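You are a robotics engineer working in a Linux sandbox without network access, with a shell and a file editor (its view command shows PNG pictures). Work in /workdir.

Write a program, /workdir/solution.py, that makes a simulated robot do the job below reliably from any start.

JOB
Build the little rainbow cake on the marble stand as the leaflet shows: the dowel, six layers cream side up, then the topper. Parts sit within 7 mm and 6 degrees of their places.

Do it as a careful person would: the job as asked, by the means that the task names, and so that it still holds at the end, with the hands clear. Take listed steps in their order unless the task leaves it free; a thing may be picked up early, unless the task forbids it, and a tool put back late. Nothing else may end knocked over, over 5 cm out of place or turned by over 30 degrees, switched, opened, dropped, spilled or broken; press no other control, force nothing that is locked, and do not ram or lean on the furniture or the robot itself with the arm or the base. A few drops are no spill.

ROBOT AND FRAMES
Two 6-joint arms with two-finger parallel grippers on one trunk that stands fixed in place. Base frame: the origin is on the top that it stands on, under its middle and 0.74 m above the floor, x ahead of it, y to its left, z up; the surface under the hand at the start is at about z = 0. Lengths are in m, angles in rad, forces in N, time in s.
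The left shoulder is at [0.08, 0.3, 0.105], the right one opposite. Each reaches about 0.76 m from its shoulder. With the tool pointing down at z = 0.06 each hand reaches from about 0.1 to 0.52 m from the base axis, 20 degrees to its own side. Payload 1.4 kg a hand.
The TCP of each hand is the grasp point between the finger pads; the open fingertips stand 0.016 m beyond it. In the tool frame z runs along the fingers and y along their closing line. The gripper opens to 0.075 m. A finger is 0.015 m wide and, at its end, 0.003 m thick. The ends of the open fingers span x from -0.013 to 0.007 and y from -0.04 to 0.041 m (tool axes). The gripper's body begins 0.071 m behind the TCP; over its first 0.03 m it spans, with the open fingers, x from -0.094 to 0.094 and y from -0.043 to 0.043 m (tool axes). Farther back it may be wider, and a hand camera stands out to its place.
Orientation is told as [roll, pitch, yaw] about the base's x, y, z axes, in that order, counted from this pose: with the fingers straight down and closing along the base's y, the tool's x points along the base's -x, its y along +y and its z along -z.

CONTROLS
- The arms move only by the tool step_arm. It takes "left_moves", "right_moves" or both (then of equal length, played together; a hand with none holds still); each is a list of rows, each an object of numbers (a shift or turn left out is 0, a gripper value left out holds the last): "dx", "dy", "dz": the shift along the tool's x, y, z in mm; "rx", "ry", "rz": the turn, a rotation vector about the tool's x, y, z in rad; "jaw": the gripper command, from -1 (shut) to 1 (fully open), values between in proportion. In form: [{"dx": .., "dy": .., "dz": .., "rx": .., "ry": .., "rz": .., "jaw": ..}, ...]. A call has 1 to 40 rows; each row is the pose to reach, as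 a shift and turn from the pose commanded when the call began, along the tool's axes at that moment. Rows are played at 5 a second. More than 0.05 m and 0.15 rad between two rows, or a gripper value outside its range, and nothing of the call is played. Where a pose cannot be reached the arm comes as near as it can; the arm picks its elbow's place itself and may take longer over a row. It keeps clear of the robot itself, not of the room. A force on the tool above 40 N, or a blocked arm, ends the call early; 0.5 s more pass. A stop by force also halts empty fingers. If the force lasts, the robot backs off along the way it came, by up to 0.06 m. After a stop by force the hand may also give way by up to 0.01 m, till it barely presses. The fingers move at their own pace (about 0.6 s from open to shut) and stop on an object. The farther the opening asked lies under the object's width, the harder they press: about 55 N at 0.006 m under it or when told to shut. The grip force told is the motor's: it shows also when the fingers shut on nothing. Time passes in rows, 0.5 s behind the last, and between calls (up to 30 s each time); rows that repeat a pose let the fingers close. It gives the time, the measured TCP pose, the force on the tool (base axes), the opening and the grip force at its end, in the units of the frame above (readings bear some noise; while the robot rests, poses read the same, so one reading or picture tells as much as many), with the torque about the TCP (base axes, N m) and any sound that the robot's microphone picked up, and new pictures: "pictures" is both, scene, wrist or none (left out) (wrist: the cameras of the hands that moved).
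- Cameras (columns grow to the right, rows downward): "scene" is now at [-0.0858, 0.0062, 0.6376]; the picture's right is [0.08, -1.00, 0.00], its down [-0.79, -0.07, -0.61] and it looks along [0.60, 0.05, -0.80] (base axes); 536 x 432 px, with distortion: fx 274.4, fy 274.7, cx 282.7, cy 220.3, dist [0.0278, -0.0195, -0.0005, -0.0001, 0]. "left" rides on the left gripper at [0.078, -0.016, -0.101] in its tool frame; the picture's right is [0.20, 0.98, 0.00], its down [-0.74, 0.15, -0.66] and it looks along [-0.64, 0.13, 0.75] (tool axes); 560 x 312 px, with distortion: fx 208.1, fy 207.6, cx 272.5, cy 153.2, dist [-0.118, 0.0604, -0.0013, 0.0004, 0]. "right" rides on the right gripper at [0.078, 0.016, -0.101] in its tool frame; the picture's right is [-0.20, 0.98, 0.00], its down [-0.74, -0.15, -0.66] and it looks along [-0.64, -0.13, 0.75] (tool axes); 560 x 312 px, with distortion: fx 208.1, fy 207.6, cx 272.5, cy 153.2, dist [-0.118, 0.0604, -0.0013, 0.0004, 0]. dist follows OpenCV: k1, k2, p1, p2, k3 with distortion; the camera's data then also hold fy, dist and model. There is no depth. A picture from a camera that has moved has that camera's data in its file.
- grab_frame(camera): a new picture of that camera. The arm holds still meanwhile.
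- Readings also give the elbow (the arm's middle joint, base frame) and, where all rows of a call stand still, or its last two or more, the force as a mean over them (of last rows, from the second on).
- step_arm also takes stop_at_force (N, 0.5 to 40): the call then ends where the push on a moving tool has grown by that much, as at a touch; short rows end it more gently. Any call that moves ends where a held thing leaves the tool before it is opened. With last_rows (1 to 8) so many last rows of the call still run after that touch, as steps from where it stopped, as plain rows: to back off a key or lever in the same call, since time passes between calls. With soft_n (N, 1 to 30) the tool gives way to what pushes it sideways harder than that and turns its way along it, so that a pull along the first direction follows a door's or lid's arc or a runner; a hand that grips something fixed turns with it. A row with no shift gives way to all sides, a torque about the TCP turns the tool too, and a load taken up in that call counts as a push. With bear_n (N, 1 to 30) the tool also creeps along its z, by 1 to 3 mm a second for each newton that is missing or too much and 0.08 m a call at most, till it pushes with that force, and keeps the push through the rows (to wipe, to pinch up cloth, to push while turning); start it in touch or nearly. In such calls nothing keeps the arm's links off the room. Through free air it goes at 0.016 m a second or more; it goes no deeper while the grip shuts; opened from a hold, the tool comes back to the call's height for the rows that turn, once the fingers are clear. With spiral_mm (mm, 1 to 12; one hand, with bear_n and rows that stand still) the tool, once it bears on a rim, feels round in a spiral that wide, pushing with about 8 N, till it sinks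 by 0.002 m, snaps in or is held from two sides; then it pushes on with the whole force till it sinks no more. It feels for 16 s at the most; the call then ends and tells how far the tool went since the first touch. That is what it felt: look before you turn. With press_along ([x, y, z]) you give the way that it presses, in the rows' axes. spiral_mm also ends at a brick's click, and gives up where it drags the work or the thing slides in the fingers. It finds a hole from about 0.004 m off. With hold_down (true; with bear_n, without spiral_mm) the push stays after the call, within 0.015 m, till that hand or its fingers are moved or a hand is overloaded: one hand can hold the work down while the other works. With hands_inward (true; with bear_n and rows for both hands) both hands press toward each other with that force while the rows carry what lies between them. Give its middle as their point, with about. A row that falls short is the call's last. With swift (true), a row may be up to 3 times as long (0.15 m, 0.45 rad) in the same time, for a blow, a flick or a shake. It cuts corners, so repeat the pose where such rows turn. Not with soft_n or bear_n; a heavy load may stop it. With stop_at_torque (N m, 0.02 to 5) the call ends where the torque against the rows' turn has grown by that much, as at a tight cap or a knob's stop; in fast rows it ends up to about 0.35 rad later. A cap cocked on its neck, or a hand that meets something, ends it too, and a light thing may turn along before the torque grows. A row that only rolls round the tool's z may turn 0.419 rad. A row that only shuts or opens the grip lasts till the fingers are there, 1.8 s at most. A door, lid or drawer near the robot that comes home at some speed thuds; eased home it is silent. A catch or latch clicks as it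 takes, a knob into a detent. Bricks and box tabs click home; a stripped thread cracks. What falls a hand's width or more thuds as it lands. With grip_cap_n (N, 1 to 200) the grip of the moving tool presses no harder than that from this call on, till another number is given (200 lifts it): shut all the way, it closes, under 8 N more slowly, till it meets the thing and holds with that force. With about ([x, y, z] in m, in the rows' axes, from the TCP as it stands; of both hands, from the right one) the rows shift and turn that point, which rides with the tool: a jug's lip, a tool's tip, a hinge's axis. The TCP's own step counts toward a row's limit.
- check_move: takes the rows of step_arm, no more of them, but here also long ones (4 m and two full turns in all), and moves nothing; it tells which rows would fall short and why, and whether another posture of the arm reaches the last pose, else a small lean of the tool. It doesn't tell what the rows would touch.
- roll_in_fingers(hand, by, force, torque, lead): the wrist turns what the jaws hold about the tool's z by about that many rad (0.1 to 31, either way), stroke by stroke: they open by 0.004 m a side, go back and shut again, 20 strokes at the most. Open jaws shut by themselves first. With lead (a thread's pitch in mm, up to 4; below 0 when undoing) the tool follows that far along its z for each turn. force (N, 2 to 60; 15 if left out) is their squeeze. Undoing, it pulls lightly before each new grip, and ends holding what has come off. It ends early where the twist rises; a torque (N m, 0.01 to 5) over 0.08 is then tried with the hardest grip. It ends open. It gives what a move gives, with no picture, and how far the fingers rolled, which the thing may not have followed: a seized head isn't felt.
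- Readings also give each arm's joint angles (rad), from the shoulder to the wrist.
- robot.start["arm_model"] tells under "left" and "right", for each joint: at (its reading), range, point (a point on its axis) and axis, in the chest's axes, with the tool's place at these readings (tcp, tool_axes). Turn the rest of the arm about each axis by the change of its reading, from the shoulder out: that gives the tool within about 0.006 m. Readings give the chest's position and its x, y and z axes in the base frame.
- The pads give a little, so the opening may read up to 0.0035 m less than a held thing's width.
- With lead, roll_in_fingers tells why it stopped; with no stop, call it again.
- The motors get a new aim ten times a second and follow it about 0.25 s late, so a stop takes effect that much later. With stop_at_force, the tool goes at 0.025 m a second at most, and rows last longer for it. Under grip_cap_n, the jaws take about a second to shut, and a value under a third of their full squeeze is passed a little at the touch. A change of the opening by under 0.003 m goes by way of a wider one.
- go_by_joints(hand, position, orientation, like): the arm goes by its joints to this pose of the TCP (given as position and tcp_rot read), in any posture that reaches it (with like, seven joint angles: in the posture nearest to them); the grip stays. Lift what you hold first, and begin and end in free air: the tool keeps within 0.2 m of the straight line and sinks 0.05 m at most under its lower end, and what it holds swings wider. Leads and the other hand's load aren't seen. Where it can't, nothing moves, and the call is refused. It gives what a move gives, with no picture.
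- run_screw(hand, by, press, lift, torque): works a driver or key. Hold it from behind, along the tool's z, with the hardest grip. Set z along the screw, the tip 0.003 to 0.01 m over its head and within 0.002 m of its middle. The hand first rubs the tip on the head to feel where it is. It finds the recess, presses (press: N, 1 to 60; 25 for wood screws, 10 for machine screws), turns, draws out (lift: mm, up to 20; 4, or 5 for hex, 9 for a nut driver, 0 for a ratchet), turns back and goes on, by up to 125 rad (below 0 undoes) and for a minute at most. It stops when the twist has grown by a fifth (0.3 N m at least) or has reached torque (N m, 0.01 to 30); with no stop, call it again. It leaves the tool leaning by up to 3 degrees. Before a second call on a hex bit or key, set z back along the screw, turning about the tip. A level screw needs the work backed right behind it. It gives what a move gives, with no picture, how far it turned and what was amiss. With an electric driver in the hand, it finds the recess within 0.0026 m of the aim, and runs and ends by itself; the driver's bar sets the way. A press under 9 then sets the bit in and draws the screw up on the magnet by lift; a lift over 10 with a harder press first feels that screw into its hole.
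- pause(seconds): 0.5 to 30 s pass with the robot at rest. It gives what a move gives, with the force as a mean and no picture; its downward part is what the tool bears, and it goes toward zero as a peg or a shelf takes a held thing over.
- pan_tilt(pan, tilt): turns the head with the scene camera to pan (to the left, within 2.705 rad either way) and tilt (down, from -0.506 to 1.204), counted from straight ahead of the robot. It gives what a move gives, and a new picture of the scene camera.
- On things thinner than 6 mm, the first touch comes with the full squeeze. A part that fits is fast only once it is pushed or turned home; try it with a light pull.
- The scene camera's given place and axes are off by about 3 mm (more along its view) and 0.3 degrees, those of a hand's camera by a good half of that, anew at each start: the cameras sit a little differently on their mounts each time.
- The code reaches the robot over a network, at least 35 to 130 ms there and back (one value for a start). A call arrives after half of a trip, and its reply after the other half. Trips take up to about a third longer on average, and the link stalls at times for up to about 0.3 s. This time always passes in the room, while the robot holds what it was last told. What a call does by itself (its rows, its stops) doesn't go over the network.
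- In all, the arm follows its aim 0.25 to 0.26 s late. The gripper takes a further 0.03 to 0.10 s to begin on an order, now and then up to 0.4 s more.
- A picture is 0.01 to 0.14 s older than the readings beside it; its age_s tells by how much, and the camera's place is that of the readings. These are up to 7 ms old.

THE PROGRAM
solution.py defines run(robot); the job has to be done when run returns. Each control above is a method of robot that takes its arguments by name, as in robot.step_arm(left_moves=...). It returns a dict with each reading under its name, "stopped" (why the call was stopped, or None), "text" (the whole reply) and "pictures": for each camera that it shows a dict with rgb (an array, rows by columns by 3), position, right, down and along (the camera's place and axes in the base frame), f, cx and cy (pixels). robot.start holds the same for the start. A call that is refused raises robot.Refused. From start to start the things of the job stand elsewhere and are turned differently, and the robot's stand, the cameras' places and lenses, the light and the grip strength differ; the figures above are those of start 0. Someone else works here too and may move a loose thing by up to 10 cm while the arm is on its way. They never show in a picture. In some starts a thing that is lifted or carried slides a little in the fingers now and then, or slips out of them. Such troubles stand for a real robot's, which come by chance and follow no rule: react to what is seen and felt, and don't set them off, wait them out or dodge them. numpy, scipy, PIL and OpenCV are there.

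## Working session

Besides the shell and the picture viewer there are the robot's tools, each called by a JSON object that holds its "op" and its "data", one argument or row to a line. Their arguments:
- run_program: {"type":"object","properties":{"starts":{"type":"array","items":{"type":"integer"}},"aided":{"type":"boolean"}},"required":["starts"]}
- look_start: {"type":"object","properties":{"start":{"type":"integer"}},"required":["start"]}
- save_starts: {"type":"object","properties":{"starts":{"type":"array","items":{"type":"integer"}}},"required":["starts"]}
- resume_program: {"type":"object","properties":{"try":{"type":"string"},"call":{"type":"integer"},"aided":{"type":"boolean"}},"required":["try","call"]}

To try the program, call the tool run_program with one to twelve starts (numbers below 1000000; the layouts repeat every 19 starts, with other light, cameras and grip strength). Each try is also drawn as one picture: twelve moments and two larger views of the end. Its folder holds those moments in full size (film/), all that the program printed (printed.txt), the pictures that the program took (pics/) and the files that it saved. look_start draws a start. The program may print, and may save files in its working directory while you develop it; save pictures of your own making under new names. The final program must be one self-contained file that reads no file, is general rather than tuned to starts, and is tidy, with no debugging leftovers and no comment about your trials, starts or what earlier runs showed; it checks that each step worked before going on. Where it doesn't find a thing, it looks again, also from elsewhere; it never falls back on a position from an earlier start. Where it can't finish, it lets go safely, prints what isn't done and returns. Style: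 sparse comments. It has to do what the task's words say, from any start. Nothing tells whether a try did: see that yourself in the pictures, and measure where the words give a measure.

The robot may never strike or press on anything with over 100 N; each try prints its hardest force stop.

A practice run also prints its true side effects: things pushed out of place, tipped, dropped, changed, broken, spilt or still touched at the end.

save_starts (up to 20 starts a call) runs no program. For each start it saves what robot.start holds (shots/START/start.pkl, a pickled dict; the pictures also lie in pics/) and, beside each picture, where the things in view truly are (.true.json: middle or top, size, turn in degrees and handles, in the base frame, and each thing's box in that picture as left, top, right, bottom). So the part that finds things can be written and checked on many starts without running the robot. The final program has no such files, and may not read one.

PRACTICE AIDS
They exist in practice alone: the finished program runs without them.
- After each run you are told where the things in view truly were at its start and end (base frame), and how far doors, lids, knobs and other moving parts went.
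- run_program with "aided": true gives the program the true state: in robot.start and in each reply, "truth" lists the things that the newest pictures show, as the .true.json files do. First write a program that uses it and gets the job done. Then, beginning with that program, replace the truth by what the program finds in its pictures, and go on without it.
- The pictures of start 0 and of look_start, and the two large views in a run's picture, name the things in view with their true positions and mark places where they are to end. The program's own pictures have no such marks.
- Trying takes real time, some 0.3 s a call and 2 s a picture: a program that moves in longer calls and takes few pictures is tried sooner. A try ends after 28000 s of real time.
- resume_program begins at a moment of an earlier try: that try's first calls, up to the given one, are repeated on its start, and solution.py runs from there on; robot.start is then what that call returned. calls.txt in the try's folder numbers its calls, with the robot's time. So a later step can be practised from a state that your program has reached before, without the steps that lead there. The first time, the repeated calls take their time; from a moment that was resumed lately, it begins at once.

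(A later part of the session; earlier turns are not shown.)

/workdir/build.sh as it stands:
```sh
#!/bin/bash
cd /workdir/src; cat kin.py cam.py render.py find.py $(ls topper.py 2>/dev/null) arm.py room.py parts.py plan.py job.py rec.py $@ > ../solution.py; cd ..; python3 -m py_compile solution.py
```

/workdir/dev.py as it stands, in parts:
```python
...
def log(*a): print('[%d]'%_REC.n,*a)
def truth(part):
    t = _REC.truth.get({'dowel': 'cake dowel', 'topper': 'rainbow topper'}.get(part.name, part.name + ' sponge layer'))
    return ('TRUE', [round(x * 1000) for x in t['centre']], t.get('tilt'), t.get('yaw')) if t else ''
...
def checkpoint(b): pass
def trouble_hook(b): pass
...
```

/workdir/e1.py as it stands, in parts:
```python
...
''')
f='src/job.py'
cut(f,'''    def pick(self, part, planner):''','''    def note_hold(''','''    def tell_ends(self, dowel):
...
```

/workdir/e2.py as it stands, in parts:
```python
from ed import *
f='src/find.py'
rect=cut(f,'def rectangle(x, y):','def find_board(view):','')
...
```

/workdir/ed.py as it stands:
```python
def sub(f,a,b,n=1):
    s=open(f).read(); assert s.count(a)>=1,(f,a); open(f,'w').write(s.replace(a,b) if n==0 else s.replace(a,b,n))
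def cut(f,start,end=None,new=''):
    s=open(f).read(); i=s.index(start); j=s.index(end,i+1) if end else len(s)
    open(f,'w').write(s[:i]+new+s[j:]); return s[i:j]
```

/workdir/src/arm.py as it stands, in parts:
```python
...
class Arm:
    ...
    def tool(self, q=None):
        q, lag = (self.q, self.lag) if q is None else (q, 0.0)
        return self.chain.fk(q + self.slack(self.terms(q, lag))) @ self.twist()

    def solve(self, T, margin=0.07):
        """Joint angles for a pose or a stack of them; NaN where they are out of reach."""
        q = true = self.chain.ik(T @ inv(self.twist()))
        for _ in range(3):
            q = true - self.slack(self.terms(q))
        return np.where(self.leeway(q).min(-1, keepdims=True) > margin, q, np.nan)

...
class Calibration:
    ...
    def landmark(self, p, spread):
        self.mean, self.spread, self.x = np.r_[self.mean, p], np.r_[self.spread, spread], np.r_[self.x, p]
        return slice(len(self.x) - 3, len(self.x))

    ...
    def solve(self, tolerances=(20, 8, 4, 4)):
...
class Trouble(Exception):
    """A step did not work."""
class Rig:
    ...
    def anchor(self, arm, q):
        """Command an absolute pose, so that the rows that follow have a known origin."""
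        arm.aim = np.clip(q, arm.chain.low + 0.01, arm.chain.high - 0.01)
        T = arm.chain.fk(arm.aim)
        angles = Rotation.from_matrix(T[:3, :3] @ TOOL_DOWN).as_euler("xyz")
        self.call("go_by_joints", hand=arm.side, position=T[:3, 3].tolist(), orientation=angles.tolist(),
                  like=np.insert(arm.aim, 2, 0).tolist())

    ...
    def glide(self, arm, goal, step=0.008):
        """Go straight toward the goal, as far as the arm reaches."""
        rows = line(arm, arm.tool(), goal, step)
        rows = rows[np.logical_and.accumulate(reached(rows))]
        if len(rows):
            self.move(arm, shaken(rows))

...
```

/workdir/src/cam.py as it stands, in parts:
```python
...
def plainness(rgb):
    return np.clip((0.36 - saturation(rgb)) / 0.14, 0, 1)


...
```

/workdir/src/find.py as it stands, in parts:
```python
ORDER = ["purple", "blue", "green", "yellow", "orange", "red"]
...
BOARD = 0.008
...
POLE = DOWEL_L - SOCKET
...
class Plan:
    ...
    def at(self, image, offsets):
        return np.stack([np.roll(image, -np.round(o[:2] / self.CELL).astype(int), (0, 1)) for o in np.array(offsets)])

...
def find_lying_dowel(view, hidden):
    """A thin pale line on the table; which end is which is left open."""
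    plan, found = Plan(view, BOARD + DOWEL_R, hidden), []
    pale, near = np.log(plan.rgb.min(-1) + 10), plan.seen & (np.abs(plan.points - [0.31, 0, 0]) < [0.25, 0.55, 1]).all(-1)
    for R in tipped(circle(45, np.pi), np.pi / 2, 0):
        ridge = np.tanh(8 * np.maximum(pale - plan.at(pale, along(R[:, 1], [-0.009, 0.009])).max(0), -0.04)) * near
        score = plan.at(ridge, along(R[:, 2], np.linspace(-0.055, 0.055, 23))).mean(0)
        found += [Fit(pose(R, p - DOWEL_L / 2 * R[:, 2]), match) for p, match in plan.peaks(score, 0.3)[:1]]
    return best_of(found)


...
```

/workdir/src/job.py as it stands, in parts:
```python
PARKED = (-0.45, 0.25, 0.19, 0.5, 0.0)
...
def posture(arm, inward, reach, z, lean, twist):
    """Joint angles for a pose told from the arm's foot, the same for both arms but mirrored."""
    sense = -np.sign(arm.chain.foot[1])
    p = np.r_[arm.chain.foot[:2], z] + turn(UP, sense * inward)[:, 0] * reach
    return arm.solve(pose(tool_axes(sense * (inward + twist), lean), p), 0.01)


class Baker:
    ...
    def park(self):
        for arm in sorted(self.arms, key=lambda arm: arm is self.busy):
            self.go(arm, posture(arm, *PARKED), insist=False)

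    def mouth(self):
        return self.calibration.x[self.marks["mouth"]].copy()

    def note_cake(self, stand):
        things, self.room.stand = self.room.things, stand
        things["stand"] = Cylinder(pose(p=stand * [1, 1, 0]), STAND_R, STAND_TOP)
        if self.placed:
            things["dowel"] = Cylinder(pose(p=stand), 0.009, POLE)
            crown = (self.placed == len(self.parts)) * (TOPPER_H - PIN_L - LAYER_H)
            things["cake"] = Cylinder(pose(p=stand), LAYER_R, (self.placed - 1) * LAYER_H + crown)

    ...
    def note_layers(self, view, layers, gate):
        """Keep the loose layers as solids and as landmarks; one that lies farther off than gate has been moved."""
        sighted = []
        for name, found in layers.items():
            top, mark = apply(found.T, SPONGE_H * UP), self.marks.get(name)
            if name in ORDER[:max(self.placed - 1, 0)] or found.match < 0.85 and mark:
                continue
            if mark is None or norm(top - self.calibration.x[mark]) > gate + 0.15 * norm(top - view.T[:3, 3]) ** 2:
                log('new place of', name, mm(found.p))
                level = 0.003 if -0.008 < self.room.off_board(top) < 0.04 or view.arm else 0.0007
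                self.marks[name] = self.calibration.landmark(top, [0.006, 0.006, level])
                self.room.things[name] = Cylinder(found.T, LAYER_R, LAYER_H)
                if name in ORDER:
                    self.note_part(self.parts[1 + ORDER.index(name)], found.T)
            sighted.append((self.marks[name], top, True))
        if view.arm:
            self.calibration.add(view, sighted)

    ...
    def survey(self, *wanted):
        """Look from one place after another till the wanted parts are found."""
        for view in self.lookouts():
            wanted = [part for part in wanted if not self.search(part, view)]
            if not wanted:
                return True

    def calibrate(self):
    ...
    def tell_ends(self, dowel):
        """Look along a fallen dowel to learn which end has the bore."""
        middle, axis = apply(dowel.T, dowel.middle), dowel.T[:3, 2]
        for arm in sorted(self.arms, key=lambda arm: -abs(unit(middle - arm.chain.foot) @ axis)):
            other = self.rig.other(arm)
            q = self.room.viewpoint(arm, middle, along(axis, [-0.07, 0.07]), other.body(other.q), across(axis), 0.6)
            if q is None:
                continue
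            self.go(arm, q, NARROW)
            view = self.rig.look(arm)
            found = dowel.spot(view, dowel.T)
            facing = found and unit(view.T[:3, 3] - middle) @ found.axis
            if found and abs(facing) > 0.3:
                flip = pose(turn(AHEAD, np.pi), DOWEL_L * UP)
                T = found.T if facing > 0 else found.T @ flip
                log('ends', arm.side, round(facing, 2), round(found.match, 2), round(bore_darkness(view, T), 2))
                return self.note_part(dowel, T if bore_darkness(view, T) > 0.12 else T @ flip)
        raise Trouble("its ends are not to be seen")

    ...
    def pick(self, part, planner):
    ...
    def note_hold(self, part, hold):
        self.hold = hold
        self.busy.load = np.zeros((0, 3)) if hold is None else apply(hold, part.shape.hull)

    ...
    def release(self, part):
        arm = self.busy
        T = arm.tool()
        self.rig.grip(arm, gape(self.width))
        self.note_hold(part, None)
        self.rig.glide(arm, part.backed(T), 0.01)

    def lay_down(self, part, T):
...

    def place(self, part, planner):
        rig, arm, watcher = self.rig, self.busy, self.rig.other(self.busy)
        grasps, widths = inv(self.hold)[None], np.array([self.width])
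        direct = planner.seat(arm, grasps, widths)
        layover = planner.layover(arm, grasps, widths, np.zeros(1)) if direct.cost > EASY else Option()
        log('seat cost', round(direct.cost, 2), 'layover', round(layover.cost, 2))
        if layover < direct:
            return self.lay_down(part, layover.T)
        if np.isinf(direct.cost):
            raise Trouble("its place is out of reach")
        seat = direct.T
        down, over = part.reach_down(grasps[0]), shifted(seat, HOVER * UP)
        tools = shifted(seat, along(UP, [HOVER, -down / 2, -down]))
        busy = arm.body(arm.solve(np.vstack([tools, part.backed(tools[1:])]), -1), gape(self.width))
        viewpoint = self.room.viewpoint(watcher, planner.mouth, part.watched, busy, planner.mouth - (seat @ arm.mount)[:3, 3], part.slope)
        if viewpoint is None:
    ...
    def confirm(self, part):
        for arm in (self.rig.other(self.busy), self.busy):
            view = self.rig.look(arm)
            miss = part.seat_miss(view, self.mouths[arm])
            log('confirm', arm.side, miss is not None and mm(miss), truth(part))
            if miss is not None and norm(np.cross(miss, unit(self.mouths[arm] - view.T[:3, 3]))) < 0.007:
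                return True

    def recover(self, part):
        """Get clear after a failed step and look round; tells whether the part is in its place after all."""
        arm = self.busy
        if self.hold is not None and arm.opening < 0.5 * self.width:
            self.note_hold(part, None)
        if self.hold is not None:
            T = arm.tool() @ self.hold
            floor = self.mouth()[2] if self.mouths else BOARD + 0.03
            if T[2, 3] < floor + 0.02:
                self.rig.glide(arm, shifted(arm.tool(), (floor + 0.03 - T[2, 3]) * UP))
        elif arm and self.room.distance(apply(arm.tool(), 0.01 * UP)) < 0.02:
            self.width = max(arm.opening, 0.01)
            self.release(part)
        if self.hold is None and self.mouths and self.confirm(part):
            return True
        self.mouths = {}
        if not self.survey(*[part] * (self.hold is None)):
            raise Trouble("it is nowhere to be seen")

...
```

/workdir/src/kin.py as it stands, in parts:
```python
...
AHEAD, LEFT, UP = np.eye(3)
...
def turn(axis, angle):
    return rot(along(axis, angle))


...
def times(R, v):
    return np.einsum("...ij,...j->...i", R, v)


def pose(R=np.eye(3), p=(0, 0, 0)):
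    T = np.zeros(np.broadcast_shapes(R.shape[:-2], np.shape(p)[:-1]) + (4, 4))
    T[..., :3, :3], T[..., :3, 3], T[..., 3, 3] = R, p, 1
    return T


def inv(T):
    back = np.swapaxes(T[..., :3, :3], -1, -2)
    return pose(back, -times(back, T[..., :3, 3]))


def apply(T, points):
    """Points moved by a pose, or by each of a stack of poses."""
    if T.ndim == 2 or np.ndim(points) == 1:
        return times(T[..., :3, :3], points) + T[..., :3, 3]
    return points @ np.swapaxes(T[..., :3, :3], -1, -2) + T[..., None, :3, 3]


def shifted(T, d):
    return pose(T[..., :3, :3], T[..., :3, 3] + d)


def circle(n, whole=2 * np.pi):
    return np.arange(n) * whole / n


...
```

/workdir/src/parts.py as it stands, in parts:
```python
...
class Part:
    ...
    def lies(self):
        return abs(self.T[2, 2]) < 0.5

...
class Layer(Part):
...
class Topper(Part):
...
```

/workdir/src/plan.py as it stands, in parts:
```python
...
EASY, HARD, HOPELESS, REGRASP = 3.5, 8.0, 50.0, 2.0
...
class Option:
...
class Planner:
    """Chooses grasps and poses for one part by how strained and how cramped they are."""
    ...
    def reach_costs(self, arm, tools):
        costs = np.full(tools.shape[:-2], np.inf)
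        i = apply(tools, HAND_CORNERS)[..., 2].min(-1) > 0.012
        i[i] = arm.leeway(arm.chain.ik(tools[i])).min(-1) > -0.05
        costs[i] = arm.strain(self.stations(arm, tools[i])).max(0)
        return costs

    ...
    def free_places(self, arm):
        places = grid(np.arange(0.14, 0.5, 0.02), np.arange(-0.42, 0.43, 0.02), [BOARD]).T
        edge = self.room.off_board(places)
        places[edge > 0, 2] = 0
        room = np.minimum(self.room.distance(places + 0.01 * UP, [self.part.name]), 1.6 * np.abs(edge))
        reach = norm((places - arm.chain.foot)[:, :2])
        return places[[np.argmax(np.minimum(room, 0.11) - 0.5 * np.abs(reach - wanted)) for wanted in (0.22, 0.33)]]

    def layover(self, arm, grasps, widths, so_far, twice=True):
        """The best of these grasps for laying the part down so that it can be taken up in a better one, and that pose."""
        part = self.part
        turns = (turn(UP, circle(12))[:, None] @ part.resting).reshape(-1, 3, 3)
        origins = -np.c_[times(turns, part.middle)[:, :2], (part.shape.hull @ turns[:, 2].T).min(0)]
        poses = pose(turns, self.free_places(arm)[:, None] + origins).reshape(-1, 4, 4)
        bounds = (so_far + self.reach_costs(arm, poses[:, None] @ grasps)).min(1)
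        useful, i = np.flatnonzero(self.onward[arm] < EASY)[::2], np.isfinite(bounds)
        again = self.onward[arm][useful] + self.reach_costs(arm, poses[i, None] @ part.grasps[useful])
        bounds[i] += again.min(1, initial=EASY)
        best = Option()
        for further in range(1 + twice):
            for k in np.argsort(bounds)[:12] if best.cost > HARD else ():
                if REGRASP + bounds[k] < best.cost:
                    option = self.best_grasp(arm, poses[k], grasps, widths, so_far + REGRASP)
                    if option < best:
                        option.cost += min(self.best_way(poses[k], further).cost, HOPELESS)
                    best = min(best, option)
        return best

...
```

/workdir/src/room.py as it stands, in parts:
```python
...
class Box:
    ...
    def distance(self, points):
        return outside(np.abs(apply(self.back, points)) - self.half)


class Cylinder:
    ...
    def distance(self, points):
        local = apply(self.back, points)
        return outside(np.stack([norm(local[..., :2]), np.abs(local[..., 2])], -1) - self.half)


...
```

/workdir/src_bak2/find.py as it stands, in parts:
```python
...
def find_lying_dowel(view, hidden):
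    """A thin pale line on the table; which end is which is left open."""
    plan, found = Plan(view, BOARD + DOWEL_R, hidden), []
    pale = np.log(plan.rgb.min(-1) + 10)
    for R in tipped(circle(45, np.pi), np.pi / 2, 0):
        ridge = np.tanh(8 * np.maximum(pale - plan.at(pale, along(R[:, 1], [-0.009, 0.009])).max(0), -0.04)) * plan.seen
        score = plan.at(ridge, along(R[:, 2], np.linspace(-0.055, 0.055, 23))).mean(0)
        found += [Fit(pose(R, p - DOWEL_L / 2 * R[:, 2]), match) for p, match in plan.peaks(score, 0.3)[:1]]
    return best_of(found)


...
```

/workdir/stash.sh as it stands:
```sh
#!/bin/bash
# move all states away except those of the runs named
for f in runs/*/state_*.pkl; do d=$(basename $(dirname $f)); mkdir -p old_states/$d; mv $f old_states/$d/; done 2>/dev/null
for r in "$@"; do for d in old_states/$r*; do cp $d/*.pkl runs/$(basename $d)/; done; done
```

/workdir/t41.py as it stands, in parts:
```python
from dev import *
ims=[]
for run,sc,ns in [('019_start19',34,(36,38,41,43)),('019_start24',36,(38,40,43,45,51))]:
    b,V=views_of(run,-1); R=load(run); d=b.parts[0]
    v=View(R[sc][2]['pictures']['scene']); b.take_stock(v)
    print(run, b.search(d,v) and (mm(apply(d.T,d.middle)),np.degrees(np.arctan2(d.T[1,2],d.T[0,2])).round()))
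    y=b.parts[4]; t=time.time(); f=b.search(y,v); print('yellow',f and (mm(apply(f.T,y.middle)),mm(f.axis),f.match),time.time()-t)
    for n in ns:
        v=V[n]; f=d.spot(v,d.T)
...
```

View /workdir/v/a.png

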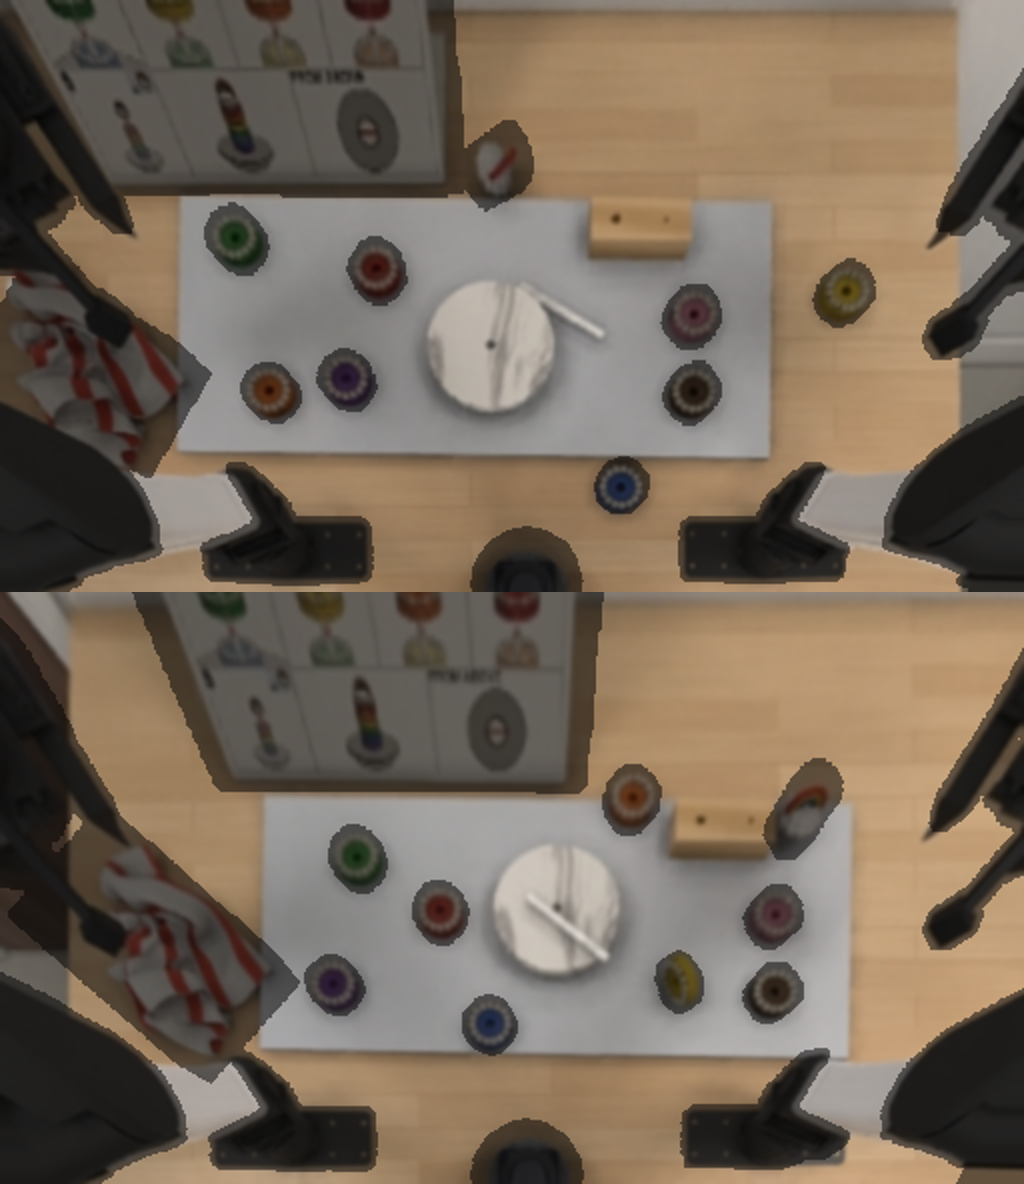

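```bash
cd /workdir && cat > e4.py <<'E'
from ed import *
f='src/find.py'
sub(f,'''    pale, near = np.log(plan.rgb.min(-1) + 10), plan.seen & (np.abs(plan.points - [0.31, 0, 0]) < [0.25, 0.55, 1]).all(-1)
''','''    pale = np.log(plan.rgb.min(-1) + 10)
    likely = plan.seen * plainness(plan.rgb) * (np.abs(plan.points - 0.31 * AHEAD) < [0.25, 0.55, 1]).all(-1)
''')
sub(f,'-0.04)) * near','-0.04)) * likely')
f='src/job.py'
cut(f,'    def recover(self, part):',None,'''    def get_clear(self, part):
        """Draw the busy hand back from whatever it is at."""
        arm = self.busy
        if self.hold is not None and arm.opening < 0.5 * self.width:
            self.note_hold(part, None)
        if self.hold is not None:
            lack = (self.mouth()[2] if self.mouths else BOARD + 0.03) + 0.03 - (arm.tool() @ self.hold)[2, 3]
            if lack > 0.01:
                self.rig.glide(arm, shifted(arm.tool(), lack * UP))
        elif arm and self.room.distance(apply(arm.tool(), 0.01 * UP)) < 0.02:
            self.width = max(arm.opening, 0.01)
            self.release(part)

    def recover(self, part):
        """Get clear after a failed step and look round; tells whether the part is in its place after all."""
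        self.get_clear(part)
        if self.hold is None and self.mouths and self.confirm(part):
            return True
        self.mouths = {}
        if not self.survey(*[part] * (self.hold is None)):
            raise Trouble("it is nowhere to be seen")
        if self.hold is None and part.number == 0 and part.lies():
            self.tell_ends(part)

    def add(self, part):
        failed, misses = part.T is None, 0
        for _ in range(10):
            try:
                if failed and self.recover(part):
                    return True
                failed, planner = False, Planner(self.room, part, self.mouth())
                if self.hold is None:
                    misses = 0
                    self.pick(part, planner)
                if self.place(part, planner, misses >= 2):
                    return True
            except Trouble as trouble:
                failed, misses = True, misses + 1
                print(f"{part.name}: {trouble}")
                log('TROUBLE', part.name, trouble, truth(part))
                trouble_hook(self)

    def prepare(self):
        for arm in self.arms:
            self.rig.anchor(arm, posture(arm, *PARKED))
        self.survey(self.parts[0], self.parts[-1])
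        self.calibrate()

    def leave(self):
        """Put down what is still held and take the hands away."""
        if self.placed < len(self.parts) and self.busy:
            part = self.parts[self.placed]
            self.get_clear(part)
            if self.hold is not None:
                self.lay_down(part, Planner(self.room, part, self.mouth()).set_aside(self.busy, self.hold))
        self.park()

    def build(self):
        ready = self.room.stand is not None or persist(self.prepare)
        while ready and self.placed < len(self.parts) and self.add(self.parts[self.placed]):
            self.room.things.pop(self.parts[self.placed].name, None)
            self.placed, self.mouths = self.placed + 1, {}
            self.calibration.solve()
            if self.placed == 1:
                self.marks["mouth"] = self.calibration.landmark(self.mouth() + POLE * UP, [0.003, 0.003, 0.001])
            self.note_cake(self.mouth() - POLE * UP)
            checkpoint(self)
        persist(self.leave)
        left = [part.name for part in self.parts[self.placed:]]
        print("Not put in place: " + ", ".join(left) if left else "The cake is built.")


def persist(step):
    for _ in range(3):
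        try:
            step()
            return True
        except Trouble as trouble:
            print(trouble)


def run(robot):
    Baker(robot).build()
''')
sub(f,'''    def place(self, part, planner):
''','''    def place(self, part, planner, regrasp):
        """Put the held part in its place, or else lay it down for a better grasp."""
''')
sub(f,'''if direct.cost > EASY else Option()
''','''if regrasp or direct.cost > EASY else Option()
''')
sub(f,'''        if layover < direct:
''','''        if layover.cost < direct.cost + regrasp * HARD:
''')
sub(f,'''            if name in ORDER[:max(self.placed - 1, 0)] or found.match < 0.85 and mark:''','''            if name in ORDER[:max(self.placed - (self.hold is None), 0)] or found.match < 0.85 and mark:''')
f='src/plan.py'
cut(f,'    def layover(self','        bounds = (so_far','''    def rests(self, arm, turns):
        """Poses in which the part touches the table at a free place."""
        part, turns = self.part, (turn(UP, circle(12))[:, None] @ turns).reshape(-1, 3, 3)
        origins = -np.c_[times(turns, part.middle)[:, :2], (part.shape.hull @ turns[:, 2].T).min(0)]
        return pose(turns, self.free_places(arm)[:, None] + origins).reshape(-1, 4, 4)

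    def set_aside(self, arm, hold):
        poses = self.rests(arm, self.part.resting)
        return poses[np.argmin(self.reach_costs(arm, poses @ inv(hold)) + 200 * apply(poses, self.part.middle)[:, 2])]

    def layover(self, arm, grasps, widths, so_far, twice=True):
        """The best of these grasps for laying the part down so that it can be taken up in a better one, and that pose."""
        part, poses = self.part, self.rests(arm, self.part.resting)
''')
E
python3 e4.py && cat > src/exp_top.py <<'E'

_init = Baker.__init__
def _i(self, robot):
    _init(self, robot); self.parts = [self.parts[0], Topper("topper", 1)]
Baker.__init__ = _i
_np = Baker.note_part
_nl = Baker.note_layers
def _n(self, view, layers, gate):
    keep = self.parts; self.parts = [keep[0], *(Layer(n, k) for k, n in enumerate(ORDER, 1)), keep[1]]
    placed = self.placed; self.placed = 0
    try: _nl(self, view, layers, gate)
    finally: self.parts, self.placed = keep, placed
Baker.note_layers = _n
E
./build.sh && python3 t41.py | head -10 | cut -c1-150; python3 t24.py
```

```text
[0] stock ([335.0, 57.5, 4.0], np.float32(0.52)) (array([0.5175, 0.3125, 0.002 ]), np.float32(1.4001973)) ([290.0, 42.5, 42.0], np.float32(0.94))
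[0] new place of yellow [374.2, -399.7, 0.1]
[0] search dowel ([304.2, -114.3, 13.0], [559.2, 829.0, 0.0]) 
019_start19 ([337.5, -65.0, 13.0], np.float64(56.0))
[0] search yellow ([372.9, -398.9, 1.3], [-1.2, -47.5, 998.9]) 
yellow ([372.9, -399.3, 9.3], [-1.2, -47.5, 998.9], np.float32(0.8766269)) 0.9482748508453369
36 0.44 [346.8, -87.7, 13.0] 59.0 facing 0.7 dark 0.17
38 0.31 [376.1, -87.5, 13.0] 62.0 facing -0.05 dark 0.01
41 0.93 [338.2, -64.9, 13.0] 59.0 facing -0.71 dark 0.09
43 0.55 [341.4, -67.4, 13.0] 59.0 facing -0.24 dark 0.01
0 44 to 0 1.5 ('left', 49.0, 69, [499.8, 34.0, 0.5], array([0.69, 0.  , 0.72])) 0.4 0.0
0 44 to 60 3.9 ('right', 49.0, 75, [510.4, 15.7, 0.5], array([0.35, 0.6 , 0.72])) 0.4 0.1
0 44 to 120 3.0 ('left', 5.6, 15, [380.0, 199.2, 8.3], array([0.  , 0.69, 0.72])) 0.4 0.6
0 44 to -180 1.1 ('left', 5.6, 39, [542.2, 34.0, 0.5], array([-0.69, -0.  ,  0.72])) 0.4 0.1
0 44 to -120 3.2 ('right', 5.6, 15, [229.6, -438.0, 0.3], array([0.35, 0.6 , 0.72])) 0.4 0.8
0 44 to -60 2.1 ('left', 49.0, 69, [510.4, 52.3, 0.5], array([ 0.35, -0.6 ,  0.72])) 0.4 0.1
1 0 to 0 0.3 ('right', 49.0, 39, [478.2, 18.7, 8.0], array([0., 0., 1.])) 0.4 0.1
2 0 to 0 0.3 ('right', 49.0, 33, [390.4, -149.4, 8.0], array([0., 0., 1.])) 0.4 0.1
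4 44 to -100 3.3 ('right', 5.6, 15, [229.6, -162.0, 8.3], array([ 0.35, -0.6 ,  0.72])) 0.4 0.6
6 44 to 20 0.9 ('right', 49.0, 63, [506.4, -92.1, 0.3], array([0.65, 0.24, 0.72])) 0.4 0.0
9 44 to 40 1.5 ('right', 49.0, 63, [529.5, -112.7, 0.5], array([0.53, 0.45, 0.72])) 0.4 0.0
10 44 to -60 2.4 ('right', 49.0, 27, [498.7, -106.3, 3.6], array([ 0.35, -0.6 ,  0.72])) 0.3 0.0
11 125 to 0 6.0 ('right', 49.0, 135, [380.0, -355.1, 45.1], array([ 0.  , -0.83, -0.56])) 0.4 4.9
11 125 to 60 6.4 ('right', 49.0, 141, [380.0, -355.1, 45.1], array([ 0.  , -0.83, -0.56])) 0.4 4.9
11 125 to 120 4.5 ('right', 49.0, -105, [367.0, -402.5, 17.6], array([0.43, 0.75, 0.5 ])) 0.4 0.3
11 125 to -180 4.1 ('right', 49.0, -99, [367.0, -402.5, 17.6], array([0.43, 0.75, 0.5 ])) 0.4 0.5
11 125 to -120 4.5 ('right', 49.0, -105, [367.0, -402.5, 17.6], array([0.43, 0.75, 0.5 ])) 0.4 0.4
11 125 to -60 4.7 ('right', 49.0, 105, [354.0, -380.0, 17.6], array([0.87, 0.  , 0.5 ])) 0.4 0.3
12 44 to 120 4.0 ('right', 49.0, -39, [189.6, 18.0, 8.5], array([ 0.35, -0.6 ,  0.72])) 0.4 0.9
14 123 to 0 6.2 ('right', 49.0, 141, [327.6, -201.5, 45.1], array([ 0.41,  0.72, -0.56])) 0.4 5.7
15 44 to -80 1.9 ('right', 49.0, 51, [451.2, -287.7, 8.3], array([ 0.12, -0.68,  0.72])) 0.4 0.0
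16 44 to -20 1.1 ('right', 49.0, 57, [543.0, -159.6, 0.5], array([ 0.65, -0.24,  0.72])) 0.4 0.0
17 28 to -180 0.8 ('right', 49.0, 33, [503.9, -128.4, 0.1], array([-0.37, -0.  ,  0.93])) 0.4 0.1
```

```bash
cd /workdir && sed -i 's/bore_darkness(view, T) > 0.12/bore_darkness(view, T) > 0.22/' src/job.py && ./build.sh exp_top.py && ./stash.sh && tail -15 solution.py
```

```text
    _TROUBLES[0] += 1; checkpoint(b)
    if _TROUBLES[0] >= _MAXT: raise RuntimeError('too many troubles')

_init = Baker.__init__
def _i(self, robot):
    _init(self, robot); self.parts = [self.parts[0], Topper("topper", 1)]
Baker.__init__ = _i
_np = Baker.note_part
_nl = Baker.note_layers
def _n(self, view, layers, gate):
    keep = self.parts; self.parts = [keep[0], *(Layer(n, k) for k, n in enumerate(ORDER, 1)), keep[1]]
    placed = self.placed; self.placed = 0
    try: _nl(self, view, layers, gate)
    finally: self.parts, self.placed = keep, placed
Baker.note_layers = _n
```

{"op": "run_program", "data": {
  "starts": [21,35,30,23],
  "aided": true
}}

```text
start 21: the program ran to its end; ended at 183 s after 81 calls; force stops 0; side effects: none; picture: runs/020_start21/film.png
truly, at the start (base frame, m): marble cake stand middle [0.341, 0.02, 0.025], turned -90.0 degrees; cake dowel middle [0.451, -0.15, 0.074], turned -90.0 degrees; purple sponge layer middle [0.256, 0.298, 0.017], turned 61.0 degrees; blue sponge layer middle [0.516, -0.016, 0.013], turned 122.0 degrees; green sponge layer middle [0.192, 0.098, 0.016], turned 162.0 degrees; yellow sponge layer middle [0.587, -0.161, 0.008], turned 108.0 degrees; orange sponge layer middle [0.195, 0.006, 0.016], turned 170.0 degrees; red sponge layer middle [0.342, 0.183, 0.017], turned -134.0 degrees; rainbow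 topper middle [0.391, -0.15, 0.039], turned -131.0 degrees; pink sponge layer middle [0.351, -0.25, 0.016], turned -90.0 degrees; dowel rest middle [0.451, -0.18, 0.023], turned -90.0 degrees; brown sponge layer middle [0.256, -0.25, 0.016], turned -90.0 degrees; rainbow cake leaflet middle [0.616, 0.26, 0.133], turned -90.0 degrees; tea towel middle [0.284, 0.496, 0.021], its own corners [[0.403, 0.516, 0.001], [0.276, 0.57, 0.001], [0.216, 0.429, 0.001], [0.245, 0.386, 0.0]], 22% lying open; grey backdrop board middle [0.341, 0.02, 0.004], turned -90.0 degrees
truly, at the end (base frame, m): marble cake stand middle [0.341, 0.02, 0.025], turned -90.0 degrees; cake dowel middle [0.341, 0.02, 0.078], turned -68.0 degrees; purple sponge layer middle [0.256, 0.298, 0.017], turned 61.0 degrees; blue sponge layer middle [0.516, -0.016, 0.013], turned 122.0 degrees; green sponge layer middle [0.192, 0.098, 0.016], turned 162.0 degrees; yellow sponge layer middle [0.587, -0.161, 0.008], turned 108.0 degrees; orange sponge layer middle [0.195, 0.006, 0.016], turned 170.0 degrees; red sponge layer middle [0.342, 0.183, 0.017], turned -134.0 degrees; rainbow topper middle [0.341, 0.02, 0.147], turned -119.0 degrees; tea towel middle [0.284, 0.496, 0.021], its own corners [[0.403, 0.516, 0.001], [0.276, 0.571, 0.001], [0.216, 0.428, 0.001], [0.245, 0.386, 0.0]], 22% lying open; brown sponge layer middle [0.256, -0.25, 0.016], turned -90.0 degrees; pink sponge layer middle [0.351, -0.25, 0.016], turned -90.0 degrees; dowel rest middle [0.451, -0.18, 0.023], turned -90.0 degrees; rainbow cake leaflet middle [0.616, 0.26, 0.133], turned -90.0 degrees; grey backdrop board middle [0.341, 0.02, 0.004], turned -90.0 degrees
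topper: it is not where it was
The cake is built.

start 35: the program ran to its end; ended at 186 s after 81 calls; force stops 0; side effects: cake topper is still touched; picture: runs/020_start35/film.png
truly, at the start (base frame, m): marble cake stand middle [0.341, -0.13, 0.025], turned -90.0 degrees; cake dowel middle [0.451, -0.3, 0.074], turned -90.0 degrees; purple sponge layer middle [0.251, 0.179, 0.017], turned 12.0 degrees; blue sponge layer middle [0.339, -0.263, 0.016], turned -32.0 degrees; green sponge layer middle [0.362, 0.061, 0.017], turned -178.0 degrees; yellow sponge layer middle [0.192, -0.159, 0.016], turned -75.0 degrees; orange sponge layer middle [0.209, -0.014, 0.017], turned -21.0 degrees; red sponge layer middle [0.444, 0.045, 0.017], turned 38.0 degrees; rainbow topper middle [0.554, -0.164, 0.023], turned 70.0 degrees; dowel rest middle [0.451, -0.33, 0.023], turned -90.0 degrees; tea towel middle [0.285, 0.347, 0.021], its own corners [[0.403, 0.366, 0.001], [0.276, 0.42, 0.001], [0.218, 0.279, 0.001], [0.245, 0.236, 0.0]], 22% lying open; pink sponge layer middle [0.351, -0.4, 0.016], turned -90.0 degrees; brown sponge layer middle [0.256, -0.4, 0.016], turned -90.0 degrees; grey backdrop board middle [0.341, -0.13, 0.004], turned -90.0 degrees; rainbow cake leaflet middle [0.623, 0.158, 0.133], turned -90.0 degrees
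truly, at the end (base frame, m): marble cake stand middle [0.341, -0.13, 0.025], turned -90.0 degrees; cake dowel middle [0.341, -0.131, 0.078], turned -58.0 degrees; purple sponge layer middle [0.251, 0.179, 0.017], turned 12.0 degrees; blue sponge layer middle [0.339, -0.263, 0.016], turned -32.0 degrees; green sponge layer middle [0.362, 0.061, 0.017], turned -178.0 degrees; yellow sponge layer middle [0.192, -0.159, 0.016], turned -75.0 degrees; orange sponge layer middle [0.209, -0.014, 0.017], turned -21.0 degrees; red sponge layer middle [0.444, 0.045, 0.017], turned 38.0 degrees; rainbow topper middle [0.336, -0.128, 0.198], turned 96.0 degrees; grey backdrop board middle [0.341, -0.13, 0.004], turned -90.0 degrees; dowel rest middle [0.45, -0.33, 0.023], turned -90.0 degrees; rainbow cake leaflet middle [0.623, 0.158, 0.133], turned -90.0 degrees; pink sponge layer middle [0.351, -0.4, 0.016], turned -90.0 degrees; brown sponge layer middle [0.256, -0.4, 0.016], turned -90.0 degrees; tea towel middle [0.285, 0.347, 0.021], its own corners [[0.403, 0.366, 0.001], [0.276, 0.42, 0.001], [0.218, 0.28, 0.001], [0.245, 0.236, 0.0]], 22% lying open
topper: the left hand does not see it in the fingers
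topper: the left hand does not see it in the fingers
topper: the right hand does not see its place
.py", line 2036, in run
    Baker(robot).build()
    ~~~~~~~~~~~~~~~~~~^^
  File "solution.py", line 2013, in build
    while ready and self.placed < len(self.parts) and self.add(self.parts[self.placed]):
                                                      ~~~~~~~~^^^^^^^^^^^^^^^^^^^^^^^^^
  File "solution.py", line 1994, in add
    trouble_hook(self)
    ~~~~~~~~~~~~^^^^^^
  File "solution.py", line 2098, in trouble_hook
    if _TROUBLES[0] >= _MAXT: raise RuntimeError('too many troubles')
                              ^^^^^^^^^^^^^^^^^^^^^^^^^^^^^^^^^^^^^^^
RuntimeError: too many troubles

start 30: the program ran to its end; ended at 226 s after 88 calls; force stops 0; side effects: none; picture: runs/020_start30/film.png
truly, at the start (base frame, m): marble cake stand middle [0.237, -0.067, 0.025], turned 117.0 degrees; cake dowel middle [0.4, -0.215, 0.074], turned -90.0 degrees; purple sponge layer middle [0.218, 0.237, 0.016], turned 23.0 degrees; blue sponge layer middle [0.501, -0.09, 0.008], turned -104.0 degrees; green sponge layer middle [0.351, 0.211, 0.016], turned -48.0 degrees; yellow sponge layer middle [0.409, 0.025, 0.016], turned -121.0 degrees; orange sponge layer middle [0.354, 0.117, 0.016], turned -159.0 degrees; red sponge layer middle [0.188, 0.107, 0.016], turned 131.0 degrees; rainbow topper middle [0.495, -0.288, 0.02], turned -39.0 degrees; dowel rest middle [0.4, -0.245, 0.023], turned -90.0 degrees; pink sponge layer middle [0.3, -0.315, 0.016], turned -90.0 degrees; rainbow cake leaflet middle [0.575, 0.217, 0.133], turned -92.0 degrees; brown sponge layer middle [0.205, -0.315, 0.016], turned -90.0 degrees; tea towel middle [0.236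, 0.447, 0.022], its own corners [[0.353, 0.466, 0.001], [0.226, 0.52, 0.001], [0.168, 0.379, 0.001], [0.195, 0.337, 0.001]], 22% lying open; grey backdrop board middle [0.289, -0.045, 0.004], turned -90.0 degrees
truly, at the end (base frame, m): marble cake stand middle [0.237, -0.067, 0.025], turned 117.0 degrees; cake dowel middle [0.238, -0.066, 0.078], turned -52.0 degrees; purple sponge layer middle [0.218, 0.237, 0.016], turned 23.0 degrees; blue sponge layer middle [0.501, -0.09, 0.008], turned -104.0 degrees; green sponge layer middle [0.351, 0.211, 0.016], turned -48.0 degrees; yellow sponge layer middle [0.409, 0.025, 0.016], turned -121.0 degrees; orange sponge layer middle [0.354, 0.117, 0.016], turned -159.0 degrees; red sponge layer middle [0.188, 0.107, 0.016], turned 131.0 degrees; rainbow topper middle [0.239, -0.065, 0.147], turned -118.0 degrees; tea towel middle [0.236, 0.447, 0.022], its own corners [[0.353, 0.466, 0.001], [0.226, 0.52, 0.001], [0.168, 0.379, 0.001], [0.195, 0.337, 0.001]], 22% lying open; pink sponge layer middle [0.3, -0.315, 0.016], turned -90.0 degrees; brown sponge layer middle [0.205, -0.315, 0.016], turned -90.0 degrees; dowel rest middle [0.4, -0.246, 0.023], turned -90.0 degrees; rainbow cake leaflet middle [0.575, 0.217, 0.133], turned -92.0 degrees; grey backdrop board middle [0.289, -0.045, 0.004], turned -90.0 degrees
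topper: the right hand does not see its place
The cake is built.

start 23: the program ran to its end; ended at 116 s after 61 calls; force stops 0; side effects: none; picture: runs/020_start23/film.png
truly, at the start (base frame, m): marble cake stand middle [0.361, -0.033, 0.025], turned -105.0 degrees; cake dowel middle [0.451, -0.2, 0.074], turned -90.0 degrees; purple sponge layer middle [0.432, 0.207, 0.017], turned -88.0 degrees; blue sponge layer middle [0.196, -0.053, 0.016], turned 61.0 degrees; green sponge layer middle [0.245, 0.106, 0.017], turned -14.0 degrees; yellow sponge layer middle [0.191, -0.222, 0.016], turned -99.0 degrees; orange sponge layer middle [0.245, 0.232, 0.017], turned 65.0 degrees; red sponge layer middle [0.448, 0.129, 0.017], turned 17.0 degrees; rainbow topper middle [0.529, -0.177, 0.023], turned 176.0 degrees; pink sponge layer middle [0.351, -0.3, 0.016], turned -90.0 degrees; dowel rest middle [0.451, -0.23, 0.023], turned -90.0 degrees; brown sponge layer middle [0.256, -0.3, 0.016], turned -90.0 degrees; tea towel middle [0.285, 0.447, 0.021], its own corners [[0.403, 0.466, 0.001], [0.276, 0.52, 0.001], [0.217, 0.379, 0.001], [0.245, 0.336, 0.0]], 22% lying open; rainbow cake leaflet middle [0.623, 0.192, 0.133], turned -89.0 degrees; grey backdrop board middle [0.341, -0.03, 0.004], turned -90.0 degrees
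truly, at the end (base frame, m): marble cake stand middle [0.361, -0.033, 0.025], turned -105.0 degrees; cake dowel middle [0.361, -0.033, 0.078], turned -63.0 degrees; purple sponge layer middle [0.432, 0.207, 0.017], turned -88.0 degrees; blue sponge layer middle [0.196, -0.053, 0.016], turned 61.0 degrees; green sponge layer middle [0.245, 0.106, 0.017], turned -14.0 degrees; yellow sponge layer middle [0.191, -0.222, 0.016], turned -99.0 degrees; orange sponge layer middle [0.245, 0.232, 0.017], turned 65.0 degrees; red sponge layer middle [0.448, 0.129, 0.017], turned 17.0 degrees; rainbow topper middle [0.361, -0.033, 0.147], turned -128.0 degrees; tea towel middle [0.284, 0.447, 0.021], its own corners [[0.403, 0.466, 0.001], [0.276, 0.52, 0.001], [0.217, 0.379, 0.001], [0.245, 0.336, 0.0]], 22% lying open; brown sponge layer middle [0.256, -0.3, 0.016], turned -90.0 degrees; pink sponge layer middle [0.351, -0.3, 0.016], turned -90.0 degrees; dowel rest middle [0.451, -0.23, 0.023], turned -90.0 degrees; rainbow cake leaflet middle [0.623, 0.192, 0.133], turned -89.0 degrees; grey backdrop board middle [0.341, -0.03, 0.004], turned -90.0 degrees
The cake is built.
```

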